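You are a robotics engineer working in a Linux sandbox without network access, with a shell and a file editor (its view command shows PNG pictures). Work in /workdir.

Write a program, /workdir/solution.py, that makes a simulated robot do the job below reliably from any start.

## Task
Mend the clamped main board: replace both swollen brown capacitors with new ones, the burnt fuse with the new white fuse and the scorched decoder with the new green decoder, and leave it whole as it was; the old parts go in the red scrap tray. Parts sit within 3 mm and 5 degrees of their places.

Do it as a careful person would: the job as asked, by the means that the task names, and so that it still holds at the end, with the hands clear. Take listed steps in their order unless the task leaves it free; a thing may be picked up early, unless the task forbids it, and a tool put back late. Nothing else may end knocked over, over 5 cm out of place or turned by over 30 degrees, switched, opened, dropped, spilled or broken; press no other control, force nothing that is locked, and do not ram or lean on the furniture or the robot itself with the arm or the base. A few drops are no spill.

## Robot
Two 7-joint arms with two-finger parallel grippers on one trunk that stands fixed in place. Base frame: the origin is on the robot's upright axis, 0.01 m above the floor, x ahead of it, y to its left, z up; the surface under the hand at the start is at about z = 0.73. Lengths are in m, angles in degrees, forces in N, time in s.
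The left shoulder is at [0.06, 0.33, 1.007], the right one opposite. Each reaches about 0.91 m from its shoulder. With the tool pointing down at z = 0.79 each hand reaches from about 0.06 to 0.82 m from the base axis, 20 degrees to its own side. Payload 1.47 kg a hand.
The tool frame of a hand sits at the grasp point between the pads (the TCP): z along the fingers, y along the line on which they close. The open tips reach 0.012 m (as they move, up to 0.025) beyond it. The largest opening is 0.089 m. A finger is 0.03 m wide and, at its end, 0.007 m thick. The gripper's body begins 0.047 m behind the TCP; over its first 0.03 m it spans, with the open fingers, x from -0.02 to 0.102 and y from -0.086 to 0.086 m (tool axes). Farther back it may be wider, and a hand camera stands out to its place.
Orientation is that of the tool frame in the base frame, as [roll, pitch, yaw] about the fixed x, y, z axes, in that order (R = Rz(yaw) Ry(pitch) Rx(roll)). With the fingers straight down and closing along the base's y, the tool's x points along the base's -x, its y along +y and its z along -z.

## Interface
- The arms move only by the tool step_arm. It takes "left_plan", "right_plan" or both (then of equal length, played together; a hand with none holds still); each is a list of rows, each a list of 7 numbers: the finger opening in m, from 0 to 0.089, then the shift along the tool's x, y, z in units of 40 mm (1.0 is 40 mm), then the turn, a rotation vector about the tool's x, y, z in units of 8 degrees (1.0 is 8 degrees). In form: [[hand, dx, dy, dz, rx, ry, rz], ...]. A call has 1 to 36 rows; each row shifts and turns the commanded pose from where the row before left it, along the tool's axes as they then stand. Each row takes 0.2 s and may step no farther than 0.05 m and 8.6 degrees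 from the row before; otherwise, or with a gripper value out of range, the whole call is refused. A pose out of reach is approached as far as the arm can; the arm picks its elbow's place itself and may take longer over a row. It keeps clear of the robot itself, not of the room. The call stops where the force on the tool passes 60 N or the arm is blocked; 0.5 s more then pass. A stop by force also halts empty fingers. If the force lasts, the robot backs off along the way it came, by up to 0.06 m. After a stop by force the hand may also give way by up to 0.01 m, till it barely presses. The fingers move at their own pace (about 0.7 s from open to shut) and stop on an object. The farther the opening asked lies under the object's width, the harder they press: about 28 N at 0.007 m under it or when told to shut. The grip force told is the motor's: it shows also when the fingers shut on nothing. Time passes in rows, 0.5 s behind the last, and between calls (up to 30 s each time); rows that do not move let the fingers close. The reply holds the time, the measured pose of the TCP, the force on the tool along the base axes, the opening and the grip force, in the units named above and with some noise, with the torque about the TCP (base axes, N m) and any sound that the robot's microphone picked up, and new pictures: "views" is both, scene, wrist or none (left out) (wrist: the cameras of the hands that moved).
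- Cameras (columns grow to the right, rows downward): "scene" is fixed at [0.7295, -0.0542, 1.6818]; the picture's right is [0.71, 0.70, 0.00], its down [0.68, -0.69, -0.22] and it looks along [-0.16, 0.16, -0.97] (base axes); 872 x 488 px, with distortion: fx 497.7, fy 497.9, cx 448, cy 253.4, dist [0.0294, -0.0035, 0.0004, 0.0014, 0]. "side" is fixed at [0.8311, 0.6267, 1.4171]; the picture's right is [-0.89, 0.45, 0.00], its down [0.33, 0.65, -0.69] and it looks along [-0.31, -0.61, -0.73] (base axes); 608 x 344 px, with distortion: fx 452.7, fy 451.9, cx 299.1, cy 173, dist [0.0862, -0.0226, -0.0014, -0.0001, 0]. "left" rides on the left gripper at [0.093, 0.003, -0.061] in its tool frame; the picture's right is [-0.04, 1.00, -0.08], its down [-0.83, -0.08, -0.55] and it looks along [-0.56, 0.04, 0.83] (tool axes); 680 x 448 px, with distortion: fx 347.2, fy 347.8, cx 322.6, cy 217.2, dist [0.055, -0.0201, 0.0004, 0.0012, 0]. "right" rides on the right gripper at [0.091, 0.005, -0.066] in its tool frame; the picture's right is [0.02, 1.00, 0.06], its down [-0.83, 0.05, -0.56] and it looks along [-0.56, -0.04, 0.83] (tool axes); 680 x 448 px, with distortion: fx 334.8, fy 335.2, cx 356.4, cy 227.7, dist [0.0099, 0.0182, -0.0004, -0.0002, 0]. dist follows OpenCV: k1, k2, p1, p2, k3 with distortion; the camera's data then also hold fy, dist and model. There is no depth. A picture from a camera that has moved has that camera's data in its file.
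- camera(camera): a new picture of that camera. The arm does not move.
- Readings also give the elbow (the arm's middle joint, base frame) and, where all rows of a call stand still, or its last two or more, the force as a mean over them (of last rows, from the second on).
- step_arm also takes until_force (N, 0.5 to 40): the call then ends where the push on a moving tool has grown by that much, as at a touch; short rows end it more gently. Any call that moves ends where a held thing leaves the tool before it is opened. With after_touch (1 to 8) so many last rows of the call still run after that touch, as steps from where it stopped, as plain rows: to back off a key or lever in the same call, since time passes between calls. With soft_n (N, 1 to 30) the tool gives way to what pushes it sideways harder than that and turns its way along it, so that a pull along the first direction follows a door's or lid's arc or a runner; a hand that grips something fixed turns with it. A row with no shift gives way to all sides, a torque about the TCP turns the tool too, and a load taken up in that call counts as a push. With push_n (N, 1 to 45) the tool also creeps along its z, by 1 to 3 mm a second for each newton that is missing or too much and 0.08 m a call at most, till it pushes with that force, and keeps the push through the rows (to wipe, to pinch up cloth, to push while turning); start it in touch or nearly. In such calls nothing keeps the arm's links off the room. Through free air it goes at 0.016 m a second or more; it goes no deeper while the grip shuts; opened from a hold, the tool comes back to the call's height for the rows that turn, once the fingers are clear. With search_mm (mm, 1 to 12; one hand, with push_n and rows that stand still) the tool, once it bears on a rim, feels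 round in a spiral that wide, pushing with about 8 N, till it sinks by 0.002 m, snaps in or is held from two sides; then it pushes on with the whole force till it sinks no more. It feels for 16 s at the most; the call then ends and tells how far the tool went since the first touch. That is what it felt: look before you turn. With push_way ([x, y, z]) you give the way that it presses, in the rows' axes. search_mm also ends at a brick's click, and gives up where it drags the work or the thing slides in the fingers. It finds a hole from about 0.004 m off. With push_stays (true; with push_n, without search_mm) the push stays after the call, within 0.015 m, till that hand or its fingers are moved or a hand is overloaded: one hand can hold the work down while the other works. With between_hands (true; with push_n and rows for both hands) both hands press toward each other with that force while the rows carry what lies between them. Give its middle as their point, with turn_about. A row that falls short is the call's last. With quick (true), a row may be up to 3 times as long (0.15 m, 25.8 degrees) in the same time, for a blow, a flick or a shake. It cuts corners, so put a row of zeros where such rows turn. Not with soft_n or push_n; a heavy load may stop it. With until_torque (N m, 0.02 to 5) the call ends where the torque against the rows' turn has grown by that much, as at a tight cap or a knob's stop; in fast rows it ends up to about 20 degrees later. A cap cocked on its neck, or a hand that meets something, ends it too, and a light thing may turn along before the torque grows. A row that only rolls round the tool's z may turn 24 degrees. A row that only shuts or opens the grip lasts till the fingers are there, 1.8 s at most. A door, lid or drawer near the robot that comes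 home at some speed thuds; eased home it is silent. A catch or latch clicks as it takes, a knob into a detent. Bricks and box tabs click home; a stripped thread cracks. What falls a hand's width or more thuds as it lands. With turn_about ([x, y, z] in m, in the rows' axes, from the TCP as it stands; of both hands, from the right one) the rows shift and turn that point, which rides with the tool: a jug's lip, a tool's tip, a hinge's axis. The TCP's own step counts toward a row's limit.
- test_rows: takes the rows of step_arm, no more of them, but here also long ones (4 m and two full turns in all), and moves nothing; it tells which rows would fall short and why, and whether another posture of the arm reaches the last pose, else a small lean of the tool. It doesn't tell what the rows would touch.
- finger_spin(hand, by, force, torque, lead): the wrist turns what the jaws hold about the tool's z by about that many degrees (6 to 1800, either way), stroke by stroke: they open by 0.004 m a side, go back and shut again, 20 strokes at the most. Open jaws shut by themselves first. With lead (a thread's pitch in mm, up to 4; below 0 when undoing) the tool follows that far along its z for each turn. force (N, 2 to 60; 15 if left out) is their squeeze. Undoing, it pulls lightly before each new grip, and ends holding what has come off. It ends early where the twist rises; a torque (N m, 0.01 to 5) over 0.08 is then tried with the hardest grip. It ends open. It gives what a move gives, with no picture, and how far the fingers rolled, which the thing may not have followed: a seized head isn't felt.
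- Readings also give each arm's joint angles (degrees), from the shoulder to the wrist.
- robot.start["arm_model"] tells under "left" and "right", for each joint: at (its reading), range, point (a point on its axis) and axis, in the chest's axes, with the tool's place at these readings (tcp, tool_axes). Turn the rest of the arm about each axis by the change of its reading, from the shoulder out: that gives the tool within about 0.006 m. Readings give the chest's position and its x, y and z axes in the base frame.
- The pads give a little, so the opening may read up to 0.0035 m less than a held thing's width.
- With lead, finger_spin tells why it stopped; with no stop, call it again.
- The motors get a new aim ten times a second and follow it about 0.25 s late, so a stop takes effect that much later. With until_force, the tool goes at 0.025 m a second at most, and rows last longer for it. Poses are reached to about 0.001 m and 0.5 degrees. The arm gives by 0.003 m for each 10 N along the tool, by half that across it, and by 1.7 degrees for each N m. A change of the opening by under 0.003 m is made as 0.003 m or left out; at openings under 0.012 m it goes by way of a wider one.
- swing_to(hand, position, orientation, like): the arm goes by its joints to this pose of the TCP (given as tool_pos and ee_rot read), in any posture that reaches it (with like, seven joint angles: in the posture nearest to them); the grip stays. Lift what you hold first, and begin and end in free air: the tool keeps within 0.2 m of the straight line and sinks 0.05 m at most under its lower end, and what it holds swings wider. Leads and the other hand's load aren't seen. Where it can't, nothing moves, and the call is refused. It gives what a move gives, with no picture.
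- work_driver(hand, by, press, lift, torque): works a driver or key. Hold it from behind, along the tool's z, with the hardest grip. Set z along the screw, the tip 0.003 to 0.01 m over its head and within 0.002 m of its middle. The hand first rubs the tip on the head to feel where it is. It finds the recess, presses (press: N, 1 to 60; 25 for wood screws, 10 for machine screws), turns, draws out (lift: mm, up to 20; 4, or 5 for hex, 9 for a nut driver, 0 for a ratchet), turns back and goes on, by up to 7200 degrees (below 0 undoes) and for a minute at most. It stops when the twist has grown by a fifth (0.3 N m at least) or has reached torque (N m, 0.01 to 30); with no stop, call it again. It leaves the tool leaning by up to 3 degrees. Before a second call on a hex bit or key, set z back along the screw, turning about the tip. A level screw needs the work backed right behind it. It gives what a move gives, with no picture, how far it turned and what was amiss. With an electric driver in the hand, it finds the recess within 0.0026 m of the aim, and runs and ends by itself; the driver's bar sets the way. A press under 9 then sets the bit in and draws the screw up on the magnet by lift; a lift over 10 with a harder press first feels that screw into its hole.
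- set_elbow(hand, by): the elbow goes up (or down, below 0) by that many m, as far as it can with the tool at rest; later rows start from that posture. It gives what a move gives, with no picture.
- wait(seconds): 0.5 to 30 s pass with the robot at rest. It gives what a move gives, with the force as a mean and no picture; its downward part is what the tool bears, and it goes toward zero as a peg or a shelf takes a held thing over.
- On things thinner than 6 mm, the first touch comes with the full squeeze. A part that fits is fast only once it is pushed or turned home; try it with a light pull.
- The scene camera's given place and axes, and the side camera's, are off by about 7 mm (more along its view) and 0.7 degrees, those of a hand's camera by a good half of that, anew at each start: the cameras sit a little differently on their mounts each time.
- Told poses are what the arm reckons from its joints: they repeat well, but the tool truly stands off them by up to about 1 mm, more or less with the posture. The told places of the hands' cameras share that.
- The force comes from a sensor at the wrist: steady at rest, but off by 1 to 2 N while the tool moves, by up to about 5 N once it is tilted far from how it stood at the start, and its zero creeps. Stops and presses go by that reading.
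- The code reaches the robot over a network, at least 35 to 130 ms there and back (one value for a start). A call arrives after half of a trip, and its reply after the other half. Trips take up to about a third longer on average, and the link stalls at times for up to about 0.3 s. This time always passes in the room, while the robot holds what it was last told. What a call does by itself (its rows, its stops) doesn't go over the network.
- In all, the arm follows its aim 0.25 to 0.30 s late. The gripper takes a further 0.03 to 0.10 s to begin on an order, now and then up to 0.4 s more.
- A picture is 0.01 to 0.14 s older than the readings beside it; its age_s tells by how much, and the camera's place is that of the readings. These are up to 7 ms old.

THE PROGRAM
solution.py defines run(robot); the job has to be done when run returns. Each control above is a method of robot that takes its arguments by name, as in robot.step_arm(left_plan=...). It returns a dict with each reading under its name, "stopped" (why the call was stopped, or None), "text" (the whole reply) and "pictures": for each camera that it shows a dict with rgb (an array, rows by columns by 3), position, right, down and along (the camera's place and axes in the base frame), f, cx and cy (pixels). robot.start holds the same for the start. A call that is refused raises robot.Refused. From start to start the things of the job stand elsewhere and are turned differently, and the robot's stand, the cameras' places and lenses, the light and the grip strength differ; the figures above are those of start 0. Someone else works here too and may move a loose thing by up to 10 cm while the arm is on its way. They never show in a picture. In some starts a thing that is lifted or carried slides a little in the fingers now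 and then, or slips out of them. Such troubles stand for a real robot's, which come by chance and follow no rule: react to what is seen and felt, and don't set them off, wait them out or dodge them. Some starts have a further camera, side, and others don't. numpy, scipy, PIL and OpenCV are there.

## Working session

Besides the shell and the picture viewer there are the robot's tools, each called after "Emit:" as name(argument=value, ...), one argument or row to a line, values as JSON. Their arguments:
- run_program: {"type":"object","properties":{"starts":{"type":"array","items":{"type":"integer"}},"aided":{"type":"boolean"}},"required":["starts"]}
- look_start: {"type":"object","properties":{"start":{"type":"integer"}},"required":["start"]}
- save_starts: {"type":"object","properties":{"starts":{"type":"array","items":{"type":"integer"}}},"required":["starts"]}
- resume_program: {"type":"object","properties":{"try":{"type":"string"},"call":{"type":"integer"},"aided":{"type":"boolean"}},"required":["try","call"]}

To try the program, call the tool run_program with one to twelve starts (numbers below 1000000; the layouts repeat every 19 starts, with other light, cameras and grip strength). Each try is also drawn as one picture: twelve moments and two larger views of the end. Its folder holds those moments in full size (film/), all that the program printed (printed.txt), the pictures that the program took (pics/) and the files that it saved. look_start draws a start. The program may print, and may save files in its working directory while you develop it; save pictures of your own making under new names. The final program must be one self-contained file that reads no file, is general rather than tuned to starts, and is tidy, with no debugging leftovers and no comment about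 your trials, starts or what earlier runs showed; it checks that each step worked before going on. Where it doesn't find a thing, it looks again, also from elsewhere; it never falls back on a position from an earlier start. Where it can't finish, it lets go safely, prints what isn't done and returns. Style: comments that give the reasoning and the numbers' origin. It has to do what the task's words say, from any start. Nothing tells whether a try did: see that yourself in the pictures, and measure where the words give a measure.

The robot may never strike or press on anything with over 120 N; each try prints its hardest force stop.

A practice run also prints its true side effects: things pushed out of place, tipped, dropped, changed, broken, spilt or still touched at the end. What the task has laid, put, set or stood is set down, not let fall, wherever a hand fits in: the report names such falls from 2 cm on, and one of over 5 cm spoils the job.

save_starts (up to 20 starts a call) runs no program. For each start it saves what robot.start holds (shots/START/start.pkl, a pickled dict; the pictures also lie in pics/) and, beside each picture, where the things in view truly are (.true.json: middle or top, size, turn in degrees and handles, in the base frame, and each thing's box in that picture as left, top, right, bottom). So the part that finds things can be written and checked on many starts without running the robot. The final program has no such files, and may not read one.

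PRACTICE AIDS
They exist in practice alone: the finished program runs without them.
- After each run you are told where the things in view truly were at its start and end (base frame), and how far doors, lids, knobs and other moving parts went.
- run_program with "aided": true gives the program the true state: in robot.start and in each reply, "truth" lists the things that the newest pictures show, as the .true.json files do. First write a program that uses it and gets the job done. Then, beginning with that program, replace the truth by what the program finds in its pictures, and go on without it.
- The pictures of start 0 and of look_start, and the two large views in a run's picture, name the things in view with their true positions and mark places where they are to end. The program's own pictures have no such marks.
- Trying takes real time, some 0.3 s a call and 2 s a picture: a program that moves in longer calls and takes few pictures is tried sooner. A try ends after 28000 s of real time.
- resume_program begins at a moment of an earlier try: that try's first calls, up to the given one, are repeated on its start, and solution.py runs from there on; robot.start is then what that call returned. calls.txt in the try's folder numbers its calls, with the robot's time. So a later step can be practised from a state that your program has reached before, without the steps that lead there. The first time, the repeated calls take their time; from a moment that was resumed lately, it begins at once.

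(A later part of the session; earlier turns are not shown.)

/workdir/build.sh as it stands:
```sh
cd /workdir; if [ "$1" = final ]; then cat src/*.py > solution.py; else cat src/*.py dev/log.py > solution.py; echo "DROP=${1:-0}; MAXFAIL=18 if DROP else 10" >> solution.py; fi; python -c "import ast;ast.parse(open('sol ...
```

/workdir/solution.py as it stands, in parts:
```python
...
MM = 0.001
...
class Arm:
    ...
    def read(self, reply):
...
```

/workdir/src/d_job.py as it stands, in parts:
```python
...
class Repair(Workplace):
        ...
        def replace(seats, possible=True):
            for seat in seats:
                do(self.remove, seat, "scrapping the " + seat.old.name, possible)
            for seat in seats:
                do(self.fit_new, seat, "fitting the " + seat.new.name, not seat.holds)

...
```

```bash
cd /workdir && sed -n 250,480p src/d_job.py
```

```text
        bench = self.bench
        line = np.linspace(0.35 * X, 0.48 * X, 14) + [0, sideways * arm.side, bench.level(bench.TABLE_TOP)]
        middle = line[np.abs(bench.off_mat(line) - 0.07).argmin()]
        view = self.look_at(arm, middle, 0.28)
        view.hands += self.load_boxes(arm)
        points = grid(shift(middle), 0.08, 0.14, 0.004)
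        return points, ndimage.binary_closing(bench.bare(view, points)[1]) & (bench.off_mat(points) > 0)

    def find_mat(self, views):
        """Take the mat's pose from its edges and from the pink holders on it."""
        bench = self.bench
        points = grid(shift([*bench.board[:2, 3], bench.level(bench.MAT_TOP)]), 0.25, 0.5, 0.004)
        standing = bench.fixtures() + [bench.tray_box()]
        rgb, seen = map(np.array, zip(*(view.ground(points, standing) for view in views)))
        likeness = ((cool(rgb) * seen).sum(0) + 0.007) / (seen.sum(0) + 0.01)       # what is hidden is likely mat
        size = np.multiply(bench.MAT[1][:2], 2 * bench.k * MM)
        _, t = best_rectangles(likeness, points, size, angles=range(50, 131, 2))[0]     # it lies along the table
        if apply(inverse(t), bench.tray[:3, 3])[0] < 0:
            t = t @ turn(Z, 180)

        def place(x):
            return scaled(t @ nudge(x), bench.k)

        edges = [Outline(view, block(*bench.MAT) * [1, 1, 0.02], cool, place, 0.5, standing) for view in views]
        t = t @ nudge(fit(edges, (15, 8, 0.05, 0.01, 0.01, 3), (20, 10, 5, 3))[0])
        holders = [Outline(view, block(*corners), red, place, 0.5) for view in views for corners in bench.HOLDERS]
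        x, support = fit(edges + holders, (3, 3, 0.05, 0.01, 0.01, 1), (4, 3, 2))
        if support < 0.3:
            raise Failed("the mat was not found")
        bench.mat = t @ nudge(x)

    def survey(self):
        """Learn the cameras' places, the board with its print, the tray and the mat."""
        bench = self.bench = Bench()
        for arm in self.arms:
            arm.eye_correction = np.zeros(6)
            self.park(arm)
        self.find_board(self.arms[0])
        sightings, overviews = [], []
        for arm in self.arms:
            sightings += self.calibrate(arm)
            overviews.append(self.overview(arm))
        bench.board[2, 3] = np.mean([t[2, 3] for _, t in sightings])
        bench.k = np.mean([t[2, 2] for _, t in sightings])
        bench.board_print = Print(sightings, 0.074, 0.044, bench.on_board())
        lid = shift(bench.cover.place + COVER.size[2] / 2 * Z)
        bench.cover_print = Print([(view, t @ lid) for view, t in sightings], *COVER.size[:2] / 2 - 2 * MM)
        self.find_tray(overviews)
        self.find_mat(overviews)
        for view in overviews:
            self.note_loose(view, view.t[:3, 3] + 0.35 * view.t[:3, 2], 0.33, 0.0014)

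    def register(self, seat, *views):
        """Bring the board's pose up to date from its print in the first view, for it creeps on the
        mat as it is worked on. The fit is best at the seat, and it takes in that arm's own error
        there. Each view's camera is then set so that it sees the board in just that pose."""
        bench, found = self.bench, []
        behind = bench.on_board() + [box for arm in self.arms for box in self.load_boxes(arm)]
        for view in views:
            rough = bench.board_print.search(view, scaled(bench.board, bench.k), 0.03, range(-10, 11, 2), behind)
            patches = Patches(view, bench.board_print, lambda x: rough @ nudge(x), seat.place, behind)
            x, support = fit([patches], (2.5, 2.5, 2, 0.5, 0.5, 2), (8, 3, 2))
            if support < 0.3:
                return False
            found.append(scaled(rough @ nudge(x), 1 / bench.k))
        foot = seat.place * [1, 1, 0] * bench.k
        bench.board = placed(turn(Z, heading(found[0][:3, 0])), foot, np.r_[apply(found[0], foot)[:2], bench.level(0)])
        for view, t in zip(views, found):
            view.t = bench.board @ inverse(t) @ view.t
        return True

    def hover(self, arm, seat, t):
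        """Go over a pose that is given in the board's frame, look where the board is now, and give
        that pose in the base frame."""
        bench = self.bench
        self.travel(arm, shift(HOVER * Z) @ bench.board @ t, alone=False)
        if not (self.register(seat, self.look(arm)) or self.register(seat, self.look_at(arm, bench.board[:3, 3], 0.22))
                or self.register(seat, self.find_board(arm))):
            raise Failed("the board's print was not recognised")
        if apart(arm.aim, shift(HOVER * Z) @ bench.board @ t)[0] > 5 * MM:
            self.travel(arm, shift(HOVER * Z) @ bench.board @ t, alone=False)
        return bench.board @ t

    def note_loose(self, view, middle, half, step):
        """Note the new parts that a view shows in a square, in place of those noted there before. A
        part that is not spotted again is struck off only if it should be in the middle of the view."""
        bench = self.bench
        found = [(kind, t) for _, kind, t in sorted(bench.spot_loose(view, middle, half, step), key=lambda f: -f[0])]

        def outdated(kind, t):
            inside = np.abs(t[:2, 3] - middle[:2]).max() < half / 2 and view.sees(t[None, :3, 3], bench.fixtures())[0]
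            return kind in NEW_PARTS and (inside or any(apart(t, new)[0] < 0.015 for _, new in found))

        bench.loose = found + [entry for entry in bench.loose if not outdated(*entry)]

    def take_note(self, kind, near, within):
        """Take the nearest part of a kind off the list of loose parts and give its pose, or None."""
        loose = self.bench.loose
        distance, index = min(((np.linalg.norm(t[:2, 3] - near[:2]), i) for i, (other, t) in enumerate(loose)
                               if other is kind), default=(np.inf, 0))
        return loose.pop(index)[1] if distance < within else None

    def look_along(self, arm, kind, t):
        """A list with a close-up that shows one end of a part, if one can be had. The end that is easier
        to reach is tried first, and the other if a finger hides some of the part."""
        middle = t[:3, 3] + 0.02 * unit((t[:3, 3] - arm.shoulder) * [1, 1, 0])
        along, points, views = 0.09 * kind.rest_frame(t)[:3, 0], apply(t, kind.solid * self.bench.k), []
        for end in sorted((along, -along), key=lambda end: abs(np.linalg.norm(middle + end - arm.shoulder) - 0.67)):
            with suppress(OutOfSight):
                views.append(self.look_at(arm, middle + end, 0.2))
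                if views[-1].sees(points).all():
                    break
        return sorted(views, key=lambda view: view.sees(points).sum())[-1:]

    def examine(self, kind, guess, by_colour=True):
        """The exact pose of a part that seems to lie at a guessed pose, from two close-ups, or None.
        It is also found if it has rolled on or has been moved."""
        bench, guess = self.bench, self.bench.laid_flat(kind, guess)
        place, arm = guess[:3, 3], self.nearest(guess[:3, 3])
        if arm.grip < OPEN:
            arm.set_grip(OPEN)
        view = self.look_at(arm, place, 0.2)
        if by_colour:
            self.note_loose(view, place, 0.13, 0.001)
            guesses = [self.take_note(kind, place, 0.12)]
            if guesses[0] is None:
                return None
        elif kind is COVER:
            guesses = [bench.spot_tumbled(view, guess)]
        else:
            guesses = [bench.spot_near(kind, view, guess), guess]
        views = [view, *self.look_along(arm, kind, guesses[0])]
        fits = [measure_loose(kind, views, guess, bench.k, bench.fixtures()) for guess in guesses]
        fits = [(t, support) for t, support in fits if support > 0.6 and (by_colour or bench.shows(kind, views, t))]
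        if not fits:
            return None
        t = bench.settled(kind, views, guesses[0], *max(fits, key=lambda found: found[1]))
        return t @ key_turn(kind, [(view, t) for view in views], bench.k) if kind.prongs else t

    def examine_cover(self, guess):
        """The pose of the cover near a guessed one, or None. It is known by the print on its top. If
        only its outline is found, it has tumbled over: its top faces down, or aside as in the guess."""
        bench, lid, t = self.bench, shift(COVER.size[2] / 2 * Z), guess
        for distance, within in ((0.2, 0.02), (0.28, 0.11), (0.2, 0.02)):
            t = bench.laid_flat(COVER, t)
            view = self.look_at(self.nearest(t[:3, 3]), t[:3, 3], distance)
            rough = bench.cover_print.search(view, scaled(t, bench.k) @ lid, within, range(0, 360, 4))
            x, support = fit([Patches(view, bench.cover_print, lambda x: rough @ nudge(x))],
                             (2.5, 2.5, 0.05, 0.05, 0.05, 4), (6, 3, 2))
            if support > (0.8 if distance < 0.25 else 0.5):
                t = scaled(rough @ nudge(x) @ inverse(lid), 1 / bench.k)
                if distance < 0.25:
                    return t
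        t = self.examine(COVER, guess, by_colour=False)
        return t if t is None or t[:3, 2] @ (guess[:3, 2] - 3 * Z) > 0 else t @ turn(X, 180)

    def found_in(self, seat, kind):
        """Whether a part is in its seat; after a mishap, a look has to tell. One that slips right above
        the seat falls back, and then stands loosely in its mouth, up to a prong's length higher. The
        board's print has edges all over, so the part must also hide the green board, or if it is green
        itself, its white socket."""
        if seat.holds or not seat.unsure:
            return bool(seat.holds)
        bench, is_green = self.bench, kind.tone is green
        arm = self.nearest(bench.seated(seat)[:3, 3])
        arm.set_grip(OPEN)
        views = [self.look_at(arm, bench.seated(seat)[:3, 3], 0.18, yaw, tilt) for yaw, tilt in ((-30, 45), (30, 10))]
        self.register(seat, *views)
        seated = bench.seated(seat)
        starts = [shift(height * MM * Z) @ seated for height in (0, 3, 6)]
        fits = [kind.refine(views, t, bench.k, bench.on_board(), (1, 1, 2, 3, 3, 3), (8, 5, 3, 2)) for t in starts]
        t, support = max(fits, key=lambda found: found[1])
        level = -kind.size[2] / 2 if is_green else kind.size[2] / 2 - 2 * MM
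        patch = grid(shift(level * Z), *kind.size[:2] / 2 - 1.5 * MM, 0.5 * MM) * bench.k
        for place in [seated] if is_green else [seated, t]:
            shares = [np.mean(green(view.colours(view.project(apply(place, patch)))) > 0.5) for view in views]
            if support > 0.55 and abs(max(shares) - is_green) < 0.3:        # glare may pale the green in one view
                seat.holds = kind
        return bool(seat.holds)

    def take_stock(self):
        """Keep a picture of the board and the tray, so that a part that falls later shows as a change."""
        view = self.overview(self.nearest(self.bench.tray[:3, 3]), 0.02, 0.08)
        self.register(self.bench.fuse, view)
        self.stock = view, self.bench.board

    def guesses(self, kind):
        """Where to look for a loose part, as (pose, whether its colour shows it there): where one
        was last seen, then where something has changed, then all over the bench."""
        bench, (left, right) = self.bench, self.arms
        new = kind in NEW_PARTS
        yield from [(t, new) for other, t in bench.loose if other is kind][:3]
        earlier = self.stock
        self.take_stock()
        view, self.stock = self.stock[0], earlier
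        for t in bench.spot_fallen(kind, view, *earlier):
            yield t, new and not bench.cluttered(t[:3, 3])
        for arm, x, y in ((left, 0.07, 0.18), (right, 0.07, 0.18), (left, -0.12, 0.05), (right, 0.14, -0.05)) * new:
            view = self.overview(arm, x, y)
            self.note_loose(view, view.t[:3, 3] + 0.35 * view.t[:3, 2], 0.33, 0.0014)
            yield from [(t, True) for other, t in bench.loose if other is kind][:3]

    def find(self, kind):
        """The exact pose of a loose part, which is taken off the list."""
        for guess, by_colour in self.guesses(kind):
            with suppress(OutOfSight):
                t = self.examine_cover(guess) if kind is COVER else self.examine(kind, guess, by_colour)
                if t is not None:
                    self.take_note(kind, t[:3, 3], 0.012 if kind in NEW_PARTS else 0.15)
                    return t
            self.take_note(kind, guess[:3, 3], MM)
        raise Failed("no %s was found" % kind.name)


# ---------------------------------------------------------------- the repair

SLIDES = ((0, -3, 0), (0, 3, 0), (3, 0, 0), (-3, 0, 0), (0, 0, 14), (0, 0, -14),       # in the pads: x, z in mm, turn
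          (0, -7, 0), (4, -4, 0), (0, 7, 0), (4, 4, 0), (-4, -4, 0))


class Repair(Workplace):
    """The steps of the job."""

    def seat_grips(self, arm, seat):
        """The grips with which an arm can work at a seat, in the part's frame, the best first."""
        bench = self.bench
        seated, boxes = bench.seated(seat), bench.obstacles(0.5 * MM, but=[seat])
        for grip in sorted(seat.new.seat_grips(bench.k), key=lambda grip: grip.cost + arm.strain(seated @ grip.t)):
            if grip.on(seated).clear(boxes, PLAY) and arm.reaches(shift((HOVER + 0.02) * Z) @ seated @ grip.t):
                yield grip
```

```bash
cd /workdir && sed -n 480,700p src/d_job.py
```

```text
    def plan_pull(self, arm, seat):
        """A grip on the seated part, and a pose in the board's frame in which the other hand's shut fingers
        hold the board down; or None. The closer they are to the part, the less it can lever the board up."""
        bench, helper = self.bench, self.other(arm)
        boxes, seated = bench.obstacles(2 * MM) + [bench.tray_box(2 * MM)], bench.seated(seat)
        foot = np.multiply(bench.CLAMP[0][1][:2], MM)
        ahead = (heading(bench.board[:3, 0]) + 45) % 90 - 45
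        presses = []
        for x, y, lean in itertools.product(range(-70, 71, 10), range(-36, 37, 12), (55, 45, 30)):
            spot = np.array([x, y, 0]) * MM
            lever = max(((foot + s * seat.place[:2]) / (foot + s * spot[:2])).max() for s in (-1, 1))
            t = placed(pointing_down(ahead, 0, -helper.side * lean), [0, -helper.side * 7 * MM, tip(0)],
                       apply(bench.board, spot * bench.k))
            on_own_side = (t[1, 3] - seated[1, 3]) * helper.side > 0
            if on_own_side and not self.was_blocked(t) and hand_clear(shift(MM * Z) @ t, 0, boxes):
                presses.append((2 * np.log(lever), t))
        grips = [(grip.cost + arm.strain(seated @ grip.t), grip) for grip in self.seat_grips(arm, seat)]
        pairs = sorted(itertools.product(grips, presses), key=lambda pair: pair[0][0] + pair[1][0])
        for (_, grip), (_, press) in pairs:
            hand = seated @ grip.t
            if (np.linalg.norm(apply(hand, -0.12 * Z) - apply(press, -0.12 * Z)) > 0.13     # the bodies, roughly
                    and hand_clear(hand, grip.width + PLAY, hand_boxes(press, 0), 0.01) and helper.reaches(press)):
                return grip, inverse(bench.board) @ press
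        return None

    def puller(self, seat, point=None):
        """The arm that is to pull a part out, and its plan. That is the arm nearest to the point, or
        with no point to the seat, provided that the other hand finds a place to hold the board."""
        nearest = self.nearest(self.bench.seated(seat)[:3, 3] if point is None else point)
        for arm in (nearest, self.other(nearest)):
            plan = self.plan_pull(arm, seat)
            if plan:
                return arm, plan
        raise Failed("the hands cannot both get at the %s" % seat.holds.name)

    def hold_down(self, helper, seat, press):
        """Press the board onto the mat with a hand's shut fingers, from a pose in the board's frame."""
        helper.set_grip(0)
        t = self.hover(helper, seat, press)
        if helper.approach(shift(6 * MM * Z) @ t):
            self.blocked.append(t)
            raise Failed("the %s hand met something over the board" % helper.name)
        if not helper.touch(-0.012 * Z):
            raise Failed("the board was not felt")
        for force in (12, 20):
            helper.bear(force)

    def pull_out(self, arm, seat, grip, press):
        """Pull a part straight up out of its seat, with a force that grows until it comes, while the
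        other hand holds the board down. At full stretch an arm lifts little more than its payload;
        when its force lags by three steps, it wiggles the part once, and then gives up."""
        bench, helper = self.bench, self.other(arm)
        self.park(arm)
        self.hold_down(helper, seat, press)
        arm.set_grip(grip.width + PLAY)
        arm.settle(self.hover(arm, seat, shift(seat.place * bench.k) @ grip.t))
        kind, seat.holds, seat.unsure = seat.holds, None, False     # if the fingers miss, the seat is empty
        arm.close_on(kind, bench.seated(seat), grip.width)
        seat.unsure = True
        self.heard.clear()
        start = arm.at

        def loose():
            return "pop" in self.heard or arm.at[2, 3] > start[2, 3] + 5 * MM

        for force in range(0, 49, 3):
            if force > 15:
                helper.press(min(1.3 * force, 50))
            arm.bear(-force)
            if loose() or force > 15 and -arm.pressure() < force - 9:
                break
        for last_resort in (arm.wiggle, arm.relax):
            if not loose():
                last_resort()
        if not loose():
            arm.set_grip(grip.width + PLAY)
            helper.relax()
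            seat.holds, seat.tight = kind, True
            raise Failed("the %s did not come out" % kind.name)
        arm.move(pose(start, [*start[:2, 3], arm.aim[2, 3]]), shift(HOVER * Z) @ start, step=0.008)
        helper.relax()
        self.park(helper)

    def put_down(self, arm, points, free, useful=lambda t: True):
        """Set the held part down where a level map has most room for it and the fingers, turned so
        that its pose is useful. Gives that pose."""
        bench, kind = self.bench, arm.load
        step, boxes = np.linalg.norm(points[0, 1] - points[0, 0]), bench.obstacles(2 * MM)
        axes = unit([points[0, 1] - points[0, 0], points[1, 0] - points[0, 0]])
        inside, outside = (ndimage.distance_transform_edt(mask) for mask in (np.pad(free, 1), ~np.pad(free, 1)))
        room = np.float32(inside - outside)[1:-1, 1:-1] * step
        part = kind.box(arm.held, bench.k).surface(step)
        shape = np.vstack([part, hand_skin(round(arm.width + PLAY, 3))]) - arm.held[:3, 3]
        options = []
        for spin in range(-180, 180, 20):
            attitude = turn(Z, spin) @ pose(arm.level)
            around, solid = apply(attitude, shape), apply(attitude @ pose(arm.held), kind.solid * bench.k)
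            lowest = min(around[len(part):, 2].min(), solid[:, 2].min())
            cells = np.int32(np.round(around[around[:, 2] < lowest + 0.025] @ axes.T / step))
            size = np.abs(cells).max()
            footprint = np.zeros((2 * size + 1,) * 2, np.uint8)
            footprint[cells[:, 1] + size, cells[:, 0] + size] = 1
            merit = (np.minimum(cv2.erode(room, footprint), 0.03)
                     - 0.03 * np.linalg.norm(points - points.mean((0, 1)), axis=-1))
            for index in np.argsort(-merit, axis=None)[:60:10]:
                t = placed(attitude, arm.held[:3, 3], points.reshape(-1, 3)[index] - lowest * Z)
                options.append((merit.flat[index] - 0.008 * (arm.strain(t) + abs(spin) / 180), t))
        possible = (t for _, t in sorted(options, key=lambda option: -option[0])
                    if hand_clear(shift(2 * MM * Z) @ t, arm.width + PLAY, boxes) and arm.reaches(t)
                    and arm.reaches(shift(HOVER * Z) @ t))
        best = next(possible, None)
        if best is None:
            raise Failed("there is no room to put the %s down" % kind.name)
        t = next((t for t in itertools.chain([best], possible) if useful(t @ arm.held)), best)
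        self.travel(arm, shift(HOVER * Z) @ t)
        if not arm.approach(shift(8 * MM * Z) @ t) and not arm.touch(-HOVER * Z):
            raise Failed("no ground was felt under the %s" % kind.name)
        if arm.at[2, 3] > t[2, 3] + 0.018:
            raise Failed("something lies in the way of the %s" % kind.name)
        arm.bear(0.5)
        t = arm.at @ arm.held
        bench.loose.insert(0, (kind, t))
        for opening in arm.width + np.array([0.3, 1]) * PLAY:       # a round part comes to rest between the fingers
            arm.set_grip(opening)
        arm.move_by(HOVER * Z, step=0.015)
        return t

    def set_aside(self, arm, table, useful=lambda t: True):
        """Lay the held part on the table. If it did not lie flat, it is leant over to settle on another face."""
        if arm.load.flatness(arm.level @ arm.held) < 0.7:
            arm.level = max(leans(arm.level), key=lambda t: arm.load.flatness(t @ arm.held))
        self.put_down(arm, *table, useful)

    def choose_grip(self, options, last_resort=False):
        """The cheapest (arm, grip) that is free and within reach and has not failed before, and the
        fingers' play; or None. In a tight place, less play and a smaller margin have to do."""
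        options = sorted(options, key=lambda option: option[1].cost + option[0].strain(option[1].t))
        for margin, play in ((3 * MM, PLAY), (2 * MM, 8 * MM), (0.5 * MM, 5 * MM))[:2 + last_resort]:
            boxes = self.bench.obstacles(margin)
            for arm, grip in options:
                if (grip.clear(boxes, play) and arm.reaches(grip.t) and arm.reaches(shift(HOVER * grip.up()) @ grip.t)
                        and not self.was_blocked(grip.t)):
                    return arm, grip, play
        return None

    def pick_up(self, kind, t, arm, grip, play):
        """Lift a loose part from pose t. The fingers feel their way down, for it may have been moved.
        So thin a part as a fuse needs the tips right on the ground, so for that they feel on to it."""
        bench, up = self.bench, grip.up()
        bench.loose.insert(0, (kind, t))
        arm.set_grip(grip.width + play)
        self.travel(arm, shift(HOVER * up) @ grip.t)
        now, support = kind.refine([self.look(arm)], t, bench.k, bench.fixtures(), (0.7, 0.7, 0.7, 0.1, 0.1, 2))
        if support > 0.4:
            grip, t = grip.on(now @ inverse(t)), now
        above = kind.footprint[2] * bench.k + 4 * MM
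        met = arm.approach(shift(above * up) @ grip.t)
        if not met:
            arm.settle(arm.aim)
            met = arm.touch(-up * (above + 2 * MM * isinstance(kind, Fuse)))
        if met:
            short = (arm.at[:3, 3] - grip.t[:3, 3]) @ up
            arm.bear(0)
            arm.move_by(up * max(tip(grip.width) - tip(arm.grip) + 0.5 * MM, 0))
            if short > 2.5 * MM:
                self.blocked.append(grip.t)
                raise Failed("the fingers met something beside the %s" % kind.name)
        arm.close_on(kind, t, grip.width)
        rest = kind.rest_frame(t)       # if it leant on something, it is not to be put down like that
        arm.level = turn(Z, heading(rest[:3, 0])) @ inverse(rest) @ arm.at
        bench.loose.pop(0)
        arm.move_by(HOVER * Z, step=0.01)

    def fetch(self, kind, t, ready):
        """Pick up a loose part from pose t with a grip that ready(pose) chooses, and give that arm. A
        part that lies too far, too close to something or the wrong way round is first laid out."""
        for _ in range(4):
            choice = ready(t)
            if choice:
                self.pick_up(kind, t, *choice)
                return choice[0]
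            for places, skews in itertools.product((5, 17), ((0,), (-12, 12), (-25, 25))):
                grips = kind.any_grips(t, self.bench.k, skews, places)
                choice = self.choose_grip(itertools.product(self.arms, grips), last_resort=True)
                if choice:
                    break
            else:
                break
            table = self.look_at_table(choice[0])
            self.pick_up(kind, t, *choice)
            self.set_aside(choice[0], table, lambda t: kind.flatness(t) < 0.98 or ready(t, 0.6))
            t = self.find(kind)
        self.bench.loose.append((kind, t))
        raise Failed("the %s cannot be gripped where it lies" % kind.name)

    def fetch_new(self, seat):
        """Pick up the part for a seat, in a grip from which it can be fitted, and give that arm."""
        bench, kind = self.bench, seat.new
        fitters = {arm: list(itertools.islice(self.seat_grips(arm, seat), 4)) for arm in self.arms}
        if not any(fitters.values()):
            raise Failed("no hand can get at the seat of the %s" % kind.name)

        def ready(t, most_strain=2.0):
            """The best way to lift the part from pose t, counting the work of the hand that will fit it."""
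            if kind.flatness(t) < 0.7:
                return None
            if kind is COVER:
                options = [(arm, grip.on(t)) for arm in self.arms for grip in fitters[arm]]
            else:
                options = [(arm, grip) for arm in self.arms for grip in kind.ready_grips(t, bench.k)
                           if fitters[self.other(arm) if kind.prongs else arm]]
            for arm, grip in options:
                fitter = self.other(arm) if kind.prongs else arm
                grip.cost += fitters[fitter][0].cost + fitter.strain(bench.seated(seat) @ fitters[fitter][0].t)
            return self.choose_grip((arm, grip) for arm, grip in options if arm.strain(grip.t) < most_strain)

        arm = self.fetch(kind, self.find(kind), ready)
        return self.hand_over(arm, seat) if kind.prongs else arm

    def measure_held(self, arm, views, slack, keyed=True, also=()):
```

```bash
cd /workdir && ls runs | tail -20 && d=$(ls -d runs/047*172*) && ls $d && cat $d/printed.txt && sed -n 1,5p $d/calls.txt | cut -c1-300
```

```text
045_start156
046_start109
046_start145
046_start156
046_start164
047_start167
047_start168
047_start169
047_start170
047_start171
047_start172
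047_start173
047_start174
047_start175
047_start176
047_start177
047_start178
048_start170
048_start172
048_start175
calls.txt
film
film.png
pics
printed.txt
solution.py
Trouble: the new fuse has slipped away
Trouble: the fingers met something beside the new fuse
Trouble: the fingers met something beside the new fuse
Trouble: the fingers met something beside the new fuse
The board is mended.
1 3.7 s swing_to
2 7.3 s swing_to
3 7.4 s camera
4 9.8 s swing_to
5 9.9 s camera
```

```bash
cd /workdir && cat src/c_arm.py
```

```text
# ---------------------------------------------------------------- the arms

class Slipped(Failed):
    """A part of this kind has got away at pose t."""

    def __init__(self, kind, t):
        super().__init__("the %s has slipped away" % kind.name)
        self.t = t


class NoWay(Failed):
    """The robot refused a move."""


class Arm:
    """One arm: its kinematics, its readings, its plain moves and its feeling for forces."""

    FLANGE = 0.097      # from the wrist's last bend to the flange
    RADIUS = 0.05       # of the links
    PLAIN_FORCE = 27    # the most that a plain move presses with before the arm counts as blocked

    def __init__(self, robot, name, heard):
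        self.robot, self.name = robot, name
        self.heard = heard                      # the sounds since they were last cleared; both arms share them
        self.side = 1 if name == "left" else -1
        model = robot.start["arm_model"][name]
        chest = pose(np.array(robot.start["chest axes"]).T, robot.start["chest position"])
        self.zero, self.limits = np.array(model["at"]), np.array(model["range"])
        self.pivots, self.axes = apply(chest, model["point"]), unit(np.array(model["axis"]) @ chest[:3, :3].T)
        self.tool = chest @ pose(np.array(model["tool_axes"]).T, model["tcp"])
        self.shoulder = self.pivots[0]
        self.load, self.held = None, None       # the kind of part in the hand, and its pose in the tool's frame
        self.level = None                       # the hand's attitude in which that part is at rest
        self.read(robot.start)
        self.aim, self.grip, self.tare = self.at, min(self.width, OPEN), self.force
        self.eye = inverse(self.at) @ View(robot.start["pictures"][name]).t
        self.eye_correction = np.zeros(6)

    def read(self, reply):
        rotation = Rotation.from_euler("xyz", reply[self.name + "_ee_rot"], degrees=True).as_matrix()
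        self.at = pose(rotation, reply[self.name + "_tool_pos"])
        self.force = np.array(reply[self.name + "_force"])
        self.width = reply[self.name + "_grip_width"]
        self.joints = np.array(reply[self.name + "_joint angles"])
        sounds = {sound for sound in ("pop", "snap") if sound in str(reply.get("heard"))}
        if "pop" in sounds:     # what has popped loose is no longer home
            self.heard.discard("snap")
        self.heard.update(sounds)

    def forward(self, joints):
        """The tool's pose, and each joint's pivot and axis, at these joint angles."""
        t, pivots, axes = pose(), [], []
        for pivot, axis, angle in zip(self.pivots, self.axes, joints - self.zero):
            pivots.append(t[:3, :3] @ pivot + t[:3, 3])
            axes.append(t[:3, :3] @ axis)
            step = turn(axis, angle)
            step[:3, 3] = pivot - step[:3, :3] @ pivot
            t = t @ step
        return t @ self.tool, np.array(pivots), np.array(axes)

    def bones(self, joints):
        """The tool's pose, and points along the middle of the links from the elbow to the flange."""
        t, pivots, axes = self.forward(joints)
        corners = (pivots[2], pivots[3], pivots[4] - axes[4] * (axes[4] @ (pivots[4] - pivots[3])), pivots[4],
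                   pivots[6] - self.FLANGE * t[:3, 2], pivots[6])
        return t, np.vstack([np.linspace(a, b, n) for a, b, n in zip(corners, corners[1:], (2, 2, 9, 2, 3))])

    def solve(self, target, joints):
        """Joint angles for a pose by damped least squares, or None. Joint 3, which swivels the
        elbow, keeps its angle. A radian weighs as much as 0.3 m, about the hand's length."""
        joints = np.array(joints, float)
        for _ in range(25):
            t, pivots, axes = self.forward(joints)
            miss = np.r_[target[:3, 3] - t[:3, 3], 0.3 * t[:3, :3] @ np.radians(turn_between(t, target))]
            if np.linalg.norm(miss) < MM:
                joints[6] = (joints[6] + 180) % 360 - 180
                return joints
            jacobian = np.vstack([np.cross(axes, t[:3, 3] - pivots).T, 0.3 * axes.T])
            jacobian[:, 2] = 0
            step = np.degrees(jacobian.T @ np.linalg.solve(jacobian @ jacobian.T + 1e-4 * np.eye(6), miss))
            joints += step * min(1, 30 / np.abs(step[:6]).max())
            joints[:6] = np.clip(joints[:6], *self.limits[:6].T)
        return None

    def at_ease(self, joints):
        """Whether short moves are possible all round: every joint 15 degrees off its limits, and the
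        elbow neither straight (23 degrees) nor so folded that the hand nears the upper arm (165)."""
        return (joints is not None and 50 < joints[3] < 154
                and np.all((joints > self.limits[:, 0] + 15) & (joints < self.limits[:, 1] - 15)))

    def posture(self, target):
        """An easy posture for a pose, or None. The elbow is up, or swivelled a little if that keeps
        the forearm from rolling over, which would make a wide swing of the way there."""
        wrist = apply(target @ inverse(self.tool), self.pivots[6]) - self.FLANGE * target[:3, 2] - self.shoulder
        if not 0.22 < np.linalg.norm(wrist) < 0.72:     # upper arm 0.298 + forearm 0.351 + wrist offset 0.076
            return None
        for swivel, bend in itertools.product((0, 30, -30), (50, -50)):
            guess = [-self.side * (heading(wrist) + swivel), 30, self.side * swivel, 100, 0, bend, 0]
            joints = self.solve(target, guess)
            if self.at_ease(joints) and abs(joints[4]) < 100:
                return joints
        return None

    def reaches(self, target):
        return self.posture(target) is not None

    def strain(self, target):
        """A cost for a pose: 1 with the camera turned to the shoulder, at full stretch or folded up."""
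        wrist = apply(target, -0.28 * Z) - self.shoulder
        return (1 - unit(wrist[:2]) @ target[:2, 0]) / 2 + ramp(abs(np.linalg.norm(wrist) - 0.51), 0.09, 0.22)

    def rows(self, targets, step):
        """Rows along straight lines through the targets, within the limits of a row."""
        rows, last = [], self.aim
        for target in targets:
            way, spin = target[:3, 3] - last[:3, 3], turn_between(last, target)
            count = int(max(1, np.ceil(np.linalg.norm(way) / step - 1e-6), np.ceil(np.linalg.norm(spin) / 8)))
            for i in range(count):
                axes = blend(last, target, i / count)[:3, :3]
                rows.append([float(v) for v in (self.grip, *(way @ axes / count / 0.04), *(spin / count / 8))])
            last = target
        return rows

    def order(self, control, **arguments):
        """Make a call, take its readings, and give the reason why it was stopped, if it was."""
        try:
            reply = control(**arguments)
        except self.robot.Refused as refusal:
            raise NoWay("a move of the %s arm was refused (%s)" % (self.name, refusal))
        self.read(reply)
        stopped = reply["stopped"] or ""
        if self.load and (self.width < 2 * MM or "left the tool" in stopped):
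            lost, self.load, self.aim = self.load, None, self.at
            raise Slipped(lost, self.at @ self.held)
        return stopped

    def move(self, *targets, step=0.03, loaded=False, **options):
        """Go through the targets on straight lines. True if a touch (until_force) ended the move. One
        that is loaded, that is in touch, may fall short or be stopped: the next begins where it ended."""
        rows = self.rows(targets, step)
        for first in range(0, len(rows), 36):
            stopped = self.order(self.robot.step_arm, **{self.name + "_plan": rows[first:first + 36]}, **options)
            if stopped:
                break
        distance, angle = apart(self.at, targets[-1])
        short = not loaded and (distance > (8 + np.linalg.norm(self.force)) * MM or angle > 6)
        self.aim = self.at if stopped or short else targets[-1]
        touched = "as much as was asked" in stopped
        if (stopped or short) and not touched and not loaded:
            raise Failed("the %s arm did not get there (%s)" % (self.name, stopped or "out of reach"))
        return touched

    def move_by(self, way, **options):
        return self.move(shift(way) @ self.aim, **options)

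    def swing(self, target, joints, halvings=3):
        """Go to a pose by the joints. A swing that the robot refuses is made in halves, and a short
        piece that it still refuses on a straight line."""
        angles = Rotation.from_matrix(target[:3, :3]).as_euler("xyz", degrees=True)
        try:
            stopped = self.order(self.robot.swing_to, hand=self.name, position=target[:3, 3].tolist(),
                                 orientation=angles.tolist(), like=joints.tolist())
        except NoWay:
            if not halvings:
                self.move(target)
                return
            middle = (self.joints + joints) / 2
            self.swing(self.forward(middle)[0], middle, halvings - 1)
            self.swing(target, joints, halvings - 1)
            return
        self.aim = self.at if stopped else target
        if stopped:
            raise Failed("the %s arm was stopped (%s)" % (self.name, stopped))

    def settle(self, target):
        """Go to a pose exactly. Friction in the joints leaves a plain move a millimetre short; a
        shake that dies away frees them. What error is left is halved, lest it be overcorrected."""
        shake = (0, 1.6, 1.6, -1.2, -1.2, 0.9, 0.9, -0.6, -0.6, 0.3, 0.3, 0)
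        for _ in range(4):
            self.move(*[shift(np.full(3, off * MM)) @ target for off in shake], step=0.012)
            error = np.linalg.norm((self.at[:3, 3] - target[:3, 3]) * [1, 1, 0.4])
            if error < 0.5 * MM and apart(self.at, target)[1] < 0.7:
                return
            self.aim = blend(target, self.at, 0.5 if error < 2 * MM else 0.9)

        self.load, self.grip = None, float(min(opening, OPEN))
        self.move(self.aim)

    def close_on(self, kind, t, width):
        """Shut the fingers on a part at pose t. The pads may give by 3.5 mm."""
        opening, self.tare = self.grip, self.force
        self.set_grip(0)
        if abs(self.width - width) > 3.5 * MM:
            self.set_grip(opening)
            raise Failed("the %s hand missed the %s" % (self.name, kind.name))
        self.load, self.held, self.level = kind, inverse(self.at) @ t, self.at
        self.held[1, 3] = 0      # the pads centre it

    def approach(self, target):
        """Go to a pose on a way that should be free; True if something is met after all."""
        self.tare = self.force
        return self.move(target, until_force=4)

    def touch(self, way):
        """Feel along a way at 10 mm/s; True if something is met. 3 N is just above the error of
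        the force while the tool moves."""
        self.tare = self.force
        return self.move_by(way, step=2 * MM, until_force=3)

    def pressure(self):
        return self.force[2] - self.tare[2]

    def give(self):
        """How far the tool yields to a force: 0.7 mm/N, and as the arm turns about its shoulder,
        0.4 mm/N more at right angles to it."""
        out = unit((self.at[:3, 3] - self.shoulder) * [1, 1, 0])
        return (0.7 * np.eye(3) + 0.4 * (np.outer(out, Z) + np.outer(Z, out))) * MM

    def bear(self, force):
        """In touch, press down with that force (or pull, below 0) and not sideways."""
        self.move_by(0.9 * self.give() @ (self.force - self.tare - force * Z), loaded=True)

    def press(self, force):
        """Bear down harder. From 27 N on the tool lags so far behind a plain move that the arm soon
        counts as blocked, so there the robot's own push does it, along the way that the arm has given.
        That may count as blocked too, but only at its end, so it is given time to reach the force."""
        if force < self.PLAIN_FORCE:
            self.bear(force)
            return
        for gentler in (12, 21):
            if self.pressure() < gentler - 4:
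                self.bear(gentler)
        lag, before = self.aim[:3, 3] - self.at[:3, 3], max(self.pressure(), 10)
        rows = self.rows([self.aim] * int(max(8, 5 + (force - before) / 2)), 1)
        stopped = self.order(self.robot.step_arm, **{self.name + "_plan": rows},
                             push_n=float(np.clip(-force * unit(lag)[2], 1, 45)),
                             push_way=(unit(lag) @ self.aim[:3, :3]).tolist())
        self.aim = self.at if stopped else shift(lag * self.pressure() / before) @ self.at

    def push_in(self, home, sink, catches_above=1.0, prongs=None):
        """In touch, press down by 2 N more at a time, until there is a snap, plain moves can do no more or
        the tool has sunk so far under its home. It is steered to stay over that place, lest it push
        the part over, but yields to what guides the part. Only half of the arm's sideways give is
        allowed for, as the part may give instead. While it may be caught on a rim, it is wiggled. A part
        with prongs, whose tips have that pose, is also rocked: at 14 N, where weak pads start to slide,
        and at 20 N."""
        rocks = [] if prongs is None else [14, 20]
        for step in range(26):
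            height = self.at[2, 3] - home[2]
            if "snap" in self.heard or self.pressure() > self.PLAIN_FORCE - 2 or height < -sink:
                break
            if rocks and self.pressure() > rocks[0] and height > catches_above:
                rocks.pop(0)
                self.rock(prongs)
                continue
            steer = 0.7 * (home - self.at[:3, 3]) + 0.25 * MM * (self.force - self.tare) - 1.1 * self.give() @ Z
            self.move_by([*steer[:2], -1.6 * MM], loaded=True)
            if step % 5 == 1 and height > catches_above:
                self.wiggle()

    def relax(self):
        """Take the force off, as far as it can be felt."""
        for _ in range(4):
            self.bear(0)
            if np.linalg.norm(self.force - self.tare) < 2.5:
                break
        self.aim = self.at

    def wiggle(self):
        """In touch, circle twice by a millimetre, so that friction lets prongs slide into their slots."""
        circle = [shift(apply(turn(Z, angle), MM * X)) @ self.aim for angle in range(0, 720, 60)]
        self.move(*circle, self.aim, loaded=True)

    def rock(self, pivot):
        """In touch, lean to and fro about the y axis of a pose, less each time. A tight socket takes up to
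        28 N to let both prongs in at once; rocking puts the whole push on each of them in turn."""
        pivot = shift(self.aim[:3, 3] - self.at[:3, 3]) @ pivot
        angles = (3, 6, 6, 6, 0, -6, -6, -6, 0, 5, 5, 5, 0, -4, -4, -4, 0, 2, 2, 0)
        self.move(*[pivot @ turn(Y, angle) @ inverse(pivot) @ self.aim for angle in angles], loaded=True)
```

```bash
cd /workdir && python - <<'E'
p='src/d_job.py'
s=open(p).read()
a='''        above = kind.footprint[2] * bench.k + 4 * MM
'''
b='''        above, thin = kind.footprint[2] * bench.k + 4 * MM, isinstance(kind, Fuse)
'''
assert s.count(a)==1; s=s.replace(a,b)
a='''(above + 2 * MM * isinstance(kind, Fuse)))'''
b='''(above + 2 * MM * thin))'''
assert s.count(a)==1; s=s.replace(a,b)
a='''            if short > 2.5 * MM:
'''
b='''            if short > (4 if thin else 2.5) * MM:       # more than the ground's height can be in error
'''
assert s.count(a)==1; s=s.replace(a,b)
open(p,'w').write(s)
E
sh build.sh final && python dev/lint.py; awk 'length>120' solution.py | wc -l; wc -l solution.py; cp solution.py dev/final_049.py; diff dev/final_047.py solution.py
```

```text
unused local edges {'x'}
unused local roll {'k', 'view', 't'}
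unused local doubt {'k', 'view', 't'}
stored, never read []
no doc: unit(2) pose(3) shift(1) inverse(1) apply(1) blend(2) heading(1) ramp(1) green(1) blue(1) white(1) dark(1) scaled(1) run(4) widened(1) corners(1) surface(3) project(6) colours(4) pixels(1) edges(1) around(1) map(2) on(1) box(1) outlines(1) colours(2) boxes(1) seated(1) tray_walls(3) off_mat(1) over_board(1) in_tray(1) mat_colour(1) read(9) reaches(1) move_by(1) set_grip(2) pressure(1) other(1) nearest(1) was_blocked(1) load_boxes(1) match(3) corrected(1) board(1) place(1) outdated(2) loose(1) before(1) best_grip(5) hand(1) do(3) replace(4)
3 blanks at [] trailing 0
0
2319 solution.py
803,804c803,804
<         # The pale stripe lies on the -x side and is 45 degrees wide. Unlike glare, it has sharp borders;
<         # but so has the can's outline, whose blur reaches in by 3 pixels.
---
>         # The pale stripe lies on the -x side and is 45 degrees wide. Its borders are sharp steps of about 0.5 in
>         # log red; one that slopes on at its sides may be glare. The can's outline blurs in by 3 pixels.
808,811c808,813
<             (inner, outer), seen = colours([lines - side * across * 1.2 * pixel, lines + side * across * 1.2 * pixel])
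<             seen, inside = seen.all((0, 2)), ramp(8.25 * (1 - abs(outs @ across)) / pixel, 2, 3.5) * (outs @ eye > 0)
<             step = np.max(inside * (seen @ np.log((inner[..., 0] + 15) / (outer[..., 0] + 15)))) / max(seen.sum(), 1)
<             evidence += inside[2] * ramp(seen.sum(), 0, 4) * (2 * ramp(step, 0.1, 0.4) - 1)
---
>             rgb, seen = colours([lines + side * across * off * pixel for off in (3.6, 1.2, -1.2, -3.6)])
>             seen = seen[1:3].all((0, 2))
>             inside = ramp(8.25 * (1 - abs(outs @ across)) / pixel, 2, 3.5) * (outs @ eye > 0)
>             outer, step, inner = inside * np.diff(seen @ np.log(rgb[..., 0] + 15), axis=0) / max(seen.sum(), 1)
>             steps = np.max([step, step - np.maximum(outer, inner).clip(0)], 1)
>             evidence += inside[2] * ramp(seen.sum(), 0, 4) * (ramp(steps, 0.1, 0.3).mean() - 0.5)
822c824
< def key_turn(kind, sightings, k, step=10):
---
> def key_turn(kind, sightings, k, step=10, ends=(0, 180)):
824c826
<     turns = (turn(X, end) @ turn(Z, roll) for end in (0, 180) for roll in range(0, 360, step if kind.round else 180))
---
>     turns = (turn(X, end) @ turn(Z, roll) for end in ends for roll in range(0, 360, step if kind.round else 180))
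1969c1971
<         above = kind.footprint[2] * bench.k + 4 * MM
---
>         above, thin = kind.footprint[2] * bench.k + 4 * MM, isinstance(kind, Fuse)
1973c1975
<             met = arm.touch(-up * (above + 2 * MM * isinstance(kind, Fuse)))
---
>             met = arm.touch(-up * (above + 2 * MM * thin))
1978c1980
<             if short > 2.5 * MM:
---
>             if short > (4 if thin else 2.5) * MM:       # more than the ground's height can be in error
2061,2062c2063,2064
<         if there is one yet, shows its top, which leaves only quarter turns to choose from. Gives the
<         pose as the taker sees it."""
---
>         if there is one yet, shows its top, which leaves only quarter turns to choose from; without it,
>         the ends are too hard to tell apart and stay as they were. Gives the pose as the taker sees it."""
2069c2071
<         turned = rolled @ key_turn(kind, sightings, k, 90 if top_seen else 10)
---
>         turned = rolled @ (key_turn(kind, sightings, k, 90) if top_seen else key_turn(kind, sightings, k, ends=(0,)))
2274,2275c2276,2277
<         """Try a step up to seven times, clearing up after each mishap. True if it worked."""
<         for _ in range(7):
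---
>         """Try a step up to ten times, clearing up after each mishap. True if it worked."""
>         for _ in range(10):
```

```bash
cd /workdir && cat src/a_geometry.py | sed -n 1,195p
```

```text
"""Mend the clamped main board with two arms.

1. Survey: the hand cameras are calibrated against the robot's own fingers and the board, which also gives the
   board's pose, height and scale. Then the scrap tray, the mat and the new parts are found.
2. Each old part is pulled out while the other hand holds the board down, and is set down in the tray.
3. Each new part is picked up, turned upright and the right way round by handing it to the other hand, measured
   against the board by both cameras, and pressed in until it is heard to snap home.
4. The shield cover over the decoder is set aside for that part, and is put back last.

Every step checks its outcome by sight, force, finger opening or sound. After a mishap the hands lay down what they
hold, the thing is looked for anew, and the step is tried again. Lengths are in m unless mm are named, forces in N.
"""

import itertools
from contextlib import suppress
from functools import lru_cache

import cv2
import numpy as np
from scipy import ndimage
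from scipy.spatial.distance import cdist
from scipy.spatial.transform import Rotation

MM = 0.001
X, Y, Z = np.eye(3)


class Failed(Exception):
    """A step did not work; the message says which."""


# ---------------------------------------------------------------- geometry
# A pose is a 4 x 4 matrix. Angles are in degrees.

def unit(v):
    v = np.asarray(v, float)
    return v / np.linalg.norm(v, axis=-1, keepdims=True)


def pose(rotation=np.eye(3), place=(0, 0, 0)):
    t = np.eye(4)
    t[:3, :3], t[:3, 3] = rotation[:3, :3], place
    return t


def shift(by):
    return pose(place=by)


def turn(axis, angle):
    """The rotation about a unit axis, by Rodrigues' formula."""
    x, y, z = axis
    cross = np.array([[0, -z, y], [z, 0, -x], [-y, x, 0]])
    a = np.radians(angle)
    return pose(np.eye(3) + np.sin(a) * cross + (1 - np.cos(a)) * cross @ cross)


def nudge(six):
    """The pose for a shift in mm and a rotation vector in degrees."""
    return pose(Rotation.from_rotvec(six[3:6], degrees=True).as_matrix(), np.asarray(six[:3]) * MM)


def inverse(t):
    return pose(t[:3, :3].T, -t[:3, :3].T @ t[:3, 3])


def apply(t, points):
    return np.asarray(points, float) @ t[:3, :3].T + t[:3, 3]


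def frame(z, y, place=(0, 0, 0)):
    """The pose with this z axis whose y axis is as near to y as it can be."""
    z = unit(z)
    x = unit(np.cross(y, z))
    return pose(np.column_stack([x, np.cross(z, x), z]), place)


def turn_between(a, b):
    """The rotation vector that takes pose a to pose b, in a's axes."""
    return Rotation.from_matrix(a[:3, :3].T @ b[:3, :3]).as_rotvec(degrees=True)


def blend(a, b, share):
    turned = a @ nudge(np.r_[0, 0, 0, turn_between(a, b) * share])
    return pose(turned, a[:3, 3] + (b[:3, 3] - a[:3, 3]) * share)


def heading(v):
    return np.degrees(np.arctan2(v[1], v[0]))


def apart(a, b):
    """The distance and the angle between two poses."""
    return np.linalg.norm(a[:3, 3] - b[:3, 3]), np.linalg.norm(turn_between(a, b))


def moved(t, six):
    """A pose shifted and turned on the spot, along and about the axes of its parent frame."""
    return shift(t[:3, 3]) @ nudge(six) @ pose(t)


def beyond(t, half, points):
    """How far points lie beyond the edge of a rectangle about pose t; below 0 over it."""
    return (np.abs(apply(inverse(t), points)[..., :2]) - half).max(-1)


class Box:
    """A box from corner lo to corner hi in the frame t."""

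    def __init__(self, t, lo, hi):
        lo, hi = np.minimum(lo, hi), np.maximum(lo, hi)
        self.t, self.half = t @ shift((lo + hi) / 2), (hi - lo) / 2

    def distance(self, points):
        """From each point to the surface; below 0 inside."""
        out = np.abs((points - self.t[:3, 3]) @ self.t[:3, :3]) - self.half
        return np.linalg.norm(np.maximum(out, 0), axis=-1) + np.minimum(out.max(-1), 0)

    def between(self, eye, points):
        """Whether the box cuts the line of sight from the eye to each point."""
        start, way = (eye - self.t[:3, 3]) @ self.t[:3, :3], (points - eye) @ self.t[:3, :3] + 1e-12
        a, b = (-self.half - start) / way, (self.half - start) / way
        return np.maximum(np.minimum(a, b).max(-1), 0.1) < np.minimum(np.maximum(a, b).min(-1), 1)

    def widened(self, by):
        return Box(self.t, -self.half - [by, by, 0], self.half + [by, by, 0])

    def corners(self):
        return apply(self.t, np.array(list(itertools.product((-1, 1), repeat=3))) * self.half)

    def surface(self, step):
        axes = [np.linspace(-1, 1, int(np.ceil(2 * h / step)) + 1) for h in self.half]
        grid = np.stack(np.meshgrid(*axes), -1).reshape(-1, 3)
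        return apply(self.t, grid[np.abs(grid).max(1) == 1] * self.half)


# ---------------------------------------------------------------- the hand

OPEN = 0.089                    # both from the data sheet
FINGER_HALF_WIDTH = 0.015


def tip(opening):
    """How far the finger tips stand beyond the TCP. The fingers swing on 54.8 mm links, which
    stand straight at 18 mm of opening; the ends of this arc are the data sheet's 12 and 25 mm."""
    return 0.0246 - 0.0548 + np.sqrt(0.0548 ** 2 - (opening / 2 - 0.009) ** 2)


def lowest_point(opening, tilt):
    """The middle of the finger tips, or if the hand is tilted, their lower corner."""
    return np.array([-FINGER_HALF_WIDTH * np.sign(tilt), 0, tip(opening)])


def hand_boxes(t, opening):
    """The gripper's outline in mm, from the data sheet and from pictures of it: first both finger ends,
    then the fingers and their links, then what is behind."""
    inner, end = opening / 2 / MM, tip(opening) / MM
    boxes = []
    for wide, near, far, back, front in ((15.3, 0, 7, 10, 0), (16, 0, 13.5, 41, 10), (15, 3, 24, 72, 41),
                                         (8, 20, 38, 72, 50), (8, 35, 52, 90, 60)):
        boxes += [((-wide, s * (inner + near), end - back), (wide, s * (inner + far), end - front)) for s in (-1, 1)]
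    boxes += [((-28, -55, -80), (28, 55, -47)), ((-40, -55, -170), (40, 55, -80)),      # body
              ((-62, -20, -123), (-30, 20, -80)), ((-55, -55, -300), (55, 55, -170)),   # plug, wrist
              ((68, -22, -104), (112, 22, -56)), ((30, -6, -130), (80, 6, -85))]        # camera, bracket
    return [Box(t, np.array(lo) * MM, np.array(hi) * MM) for lo, hi in boxes]


@lru_cache(None)
def hand_skin(opening):
    """Points on a hand, in the tool's frame; closer together on the fingers, which go into tight places."""
    boxes = hand_boxes(pose(), opening)
    return np.vstack([box.surface(0.005 if i < 4 else 0.014) for i, box in enumerate(boxes)])


def hand_clear(t, opening, boxes, by=0.0):
    """Whether a hand at pose t keeps that far from all the boxes. A few points are tried first."""
    skin = apply(t, hand_skin(round(opening, 3)))
    return all(box.distance(points).min() > by for points in (skin[::17], skin) for box in boxes)


def pointing_down(yaw, tilt=0, roll=0):
    """Fingers down, the camera on the side that yaw names. Tilt swings the tips toward that side
    (the camera rises), roll swings them along the line on which they close."""
    return turn(Z, yaw) @ turn(X, 180) @ turn(Y, tilt) @ turn(X, roll)


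def leans(hand):
    """A hand leant over each way as far as its plug and its camera allow above a table."""
    tilt = np.degrees(np.arcsin(hand[2, 0]))
    return [hand @ lean for lean in (turn(Y, 55 - tilt), turn(Y, -30 - tilt), turn(X, 35), turn(X, -35))]


def placed(attitude, tool_point, place):
    """The pose with this attitude that brings a point of the tool to a place."""
    return pose(attitude, place - attitude[:3, :3] @ tool_point)
```

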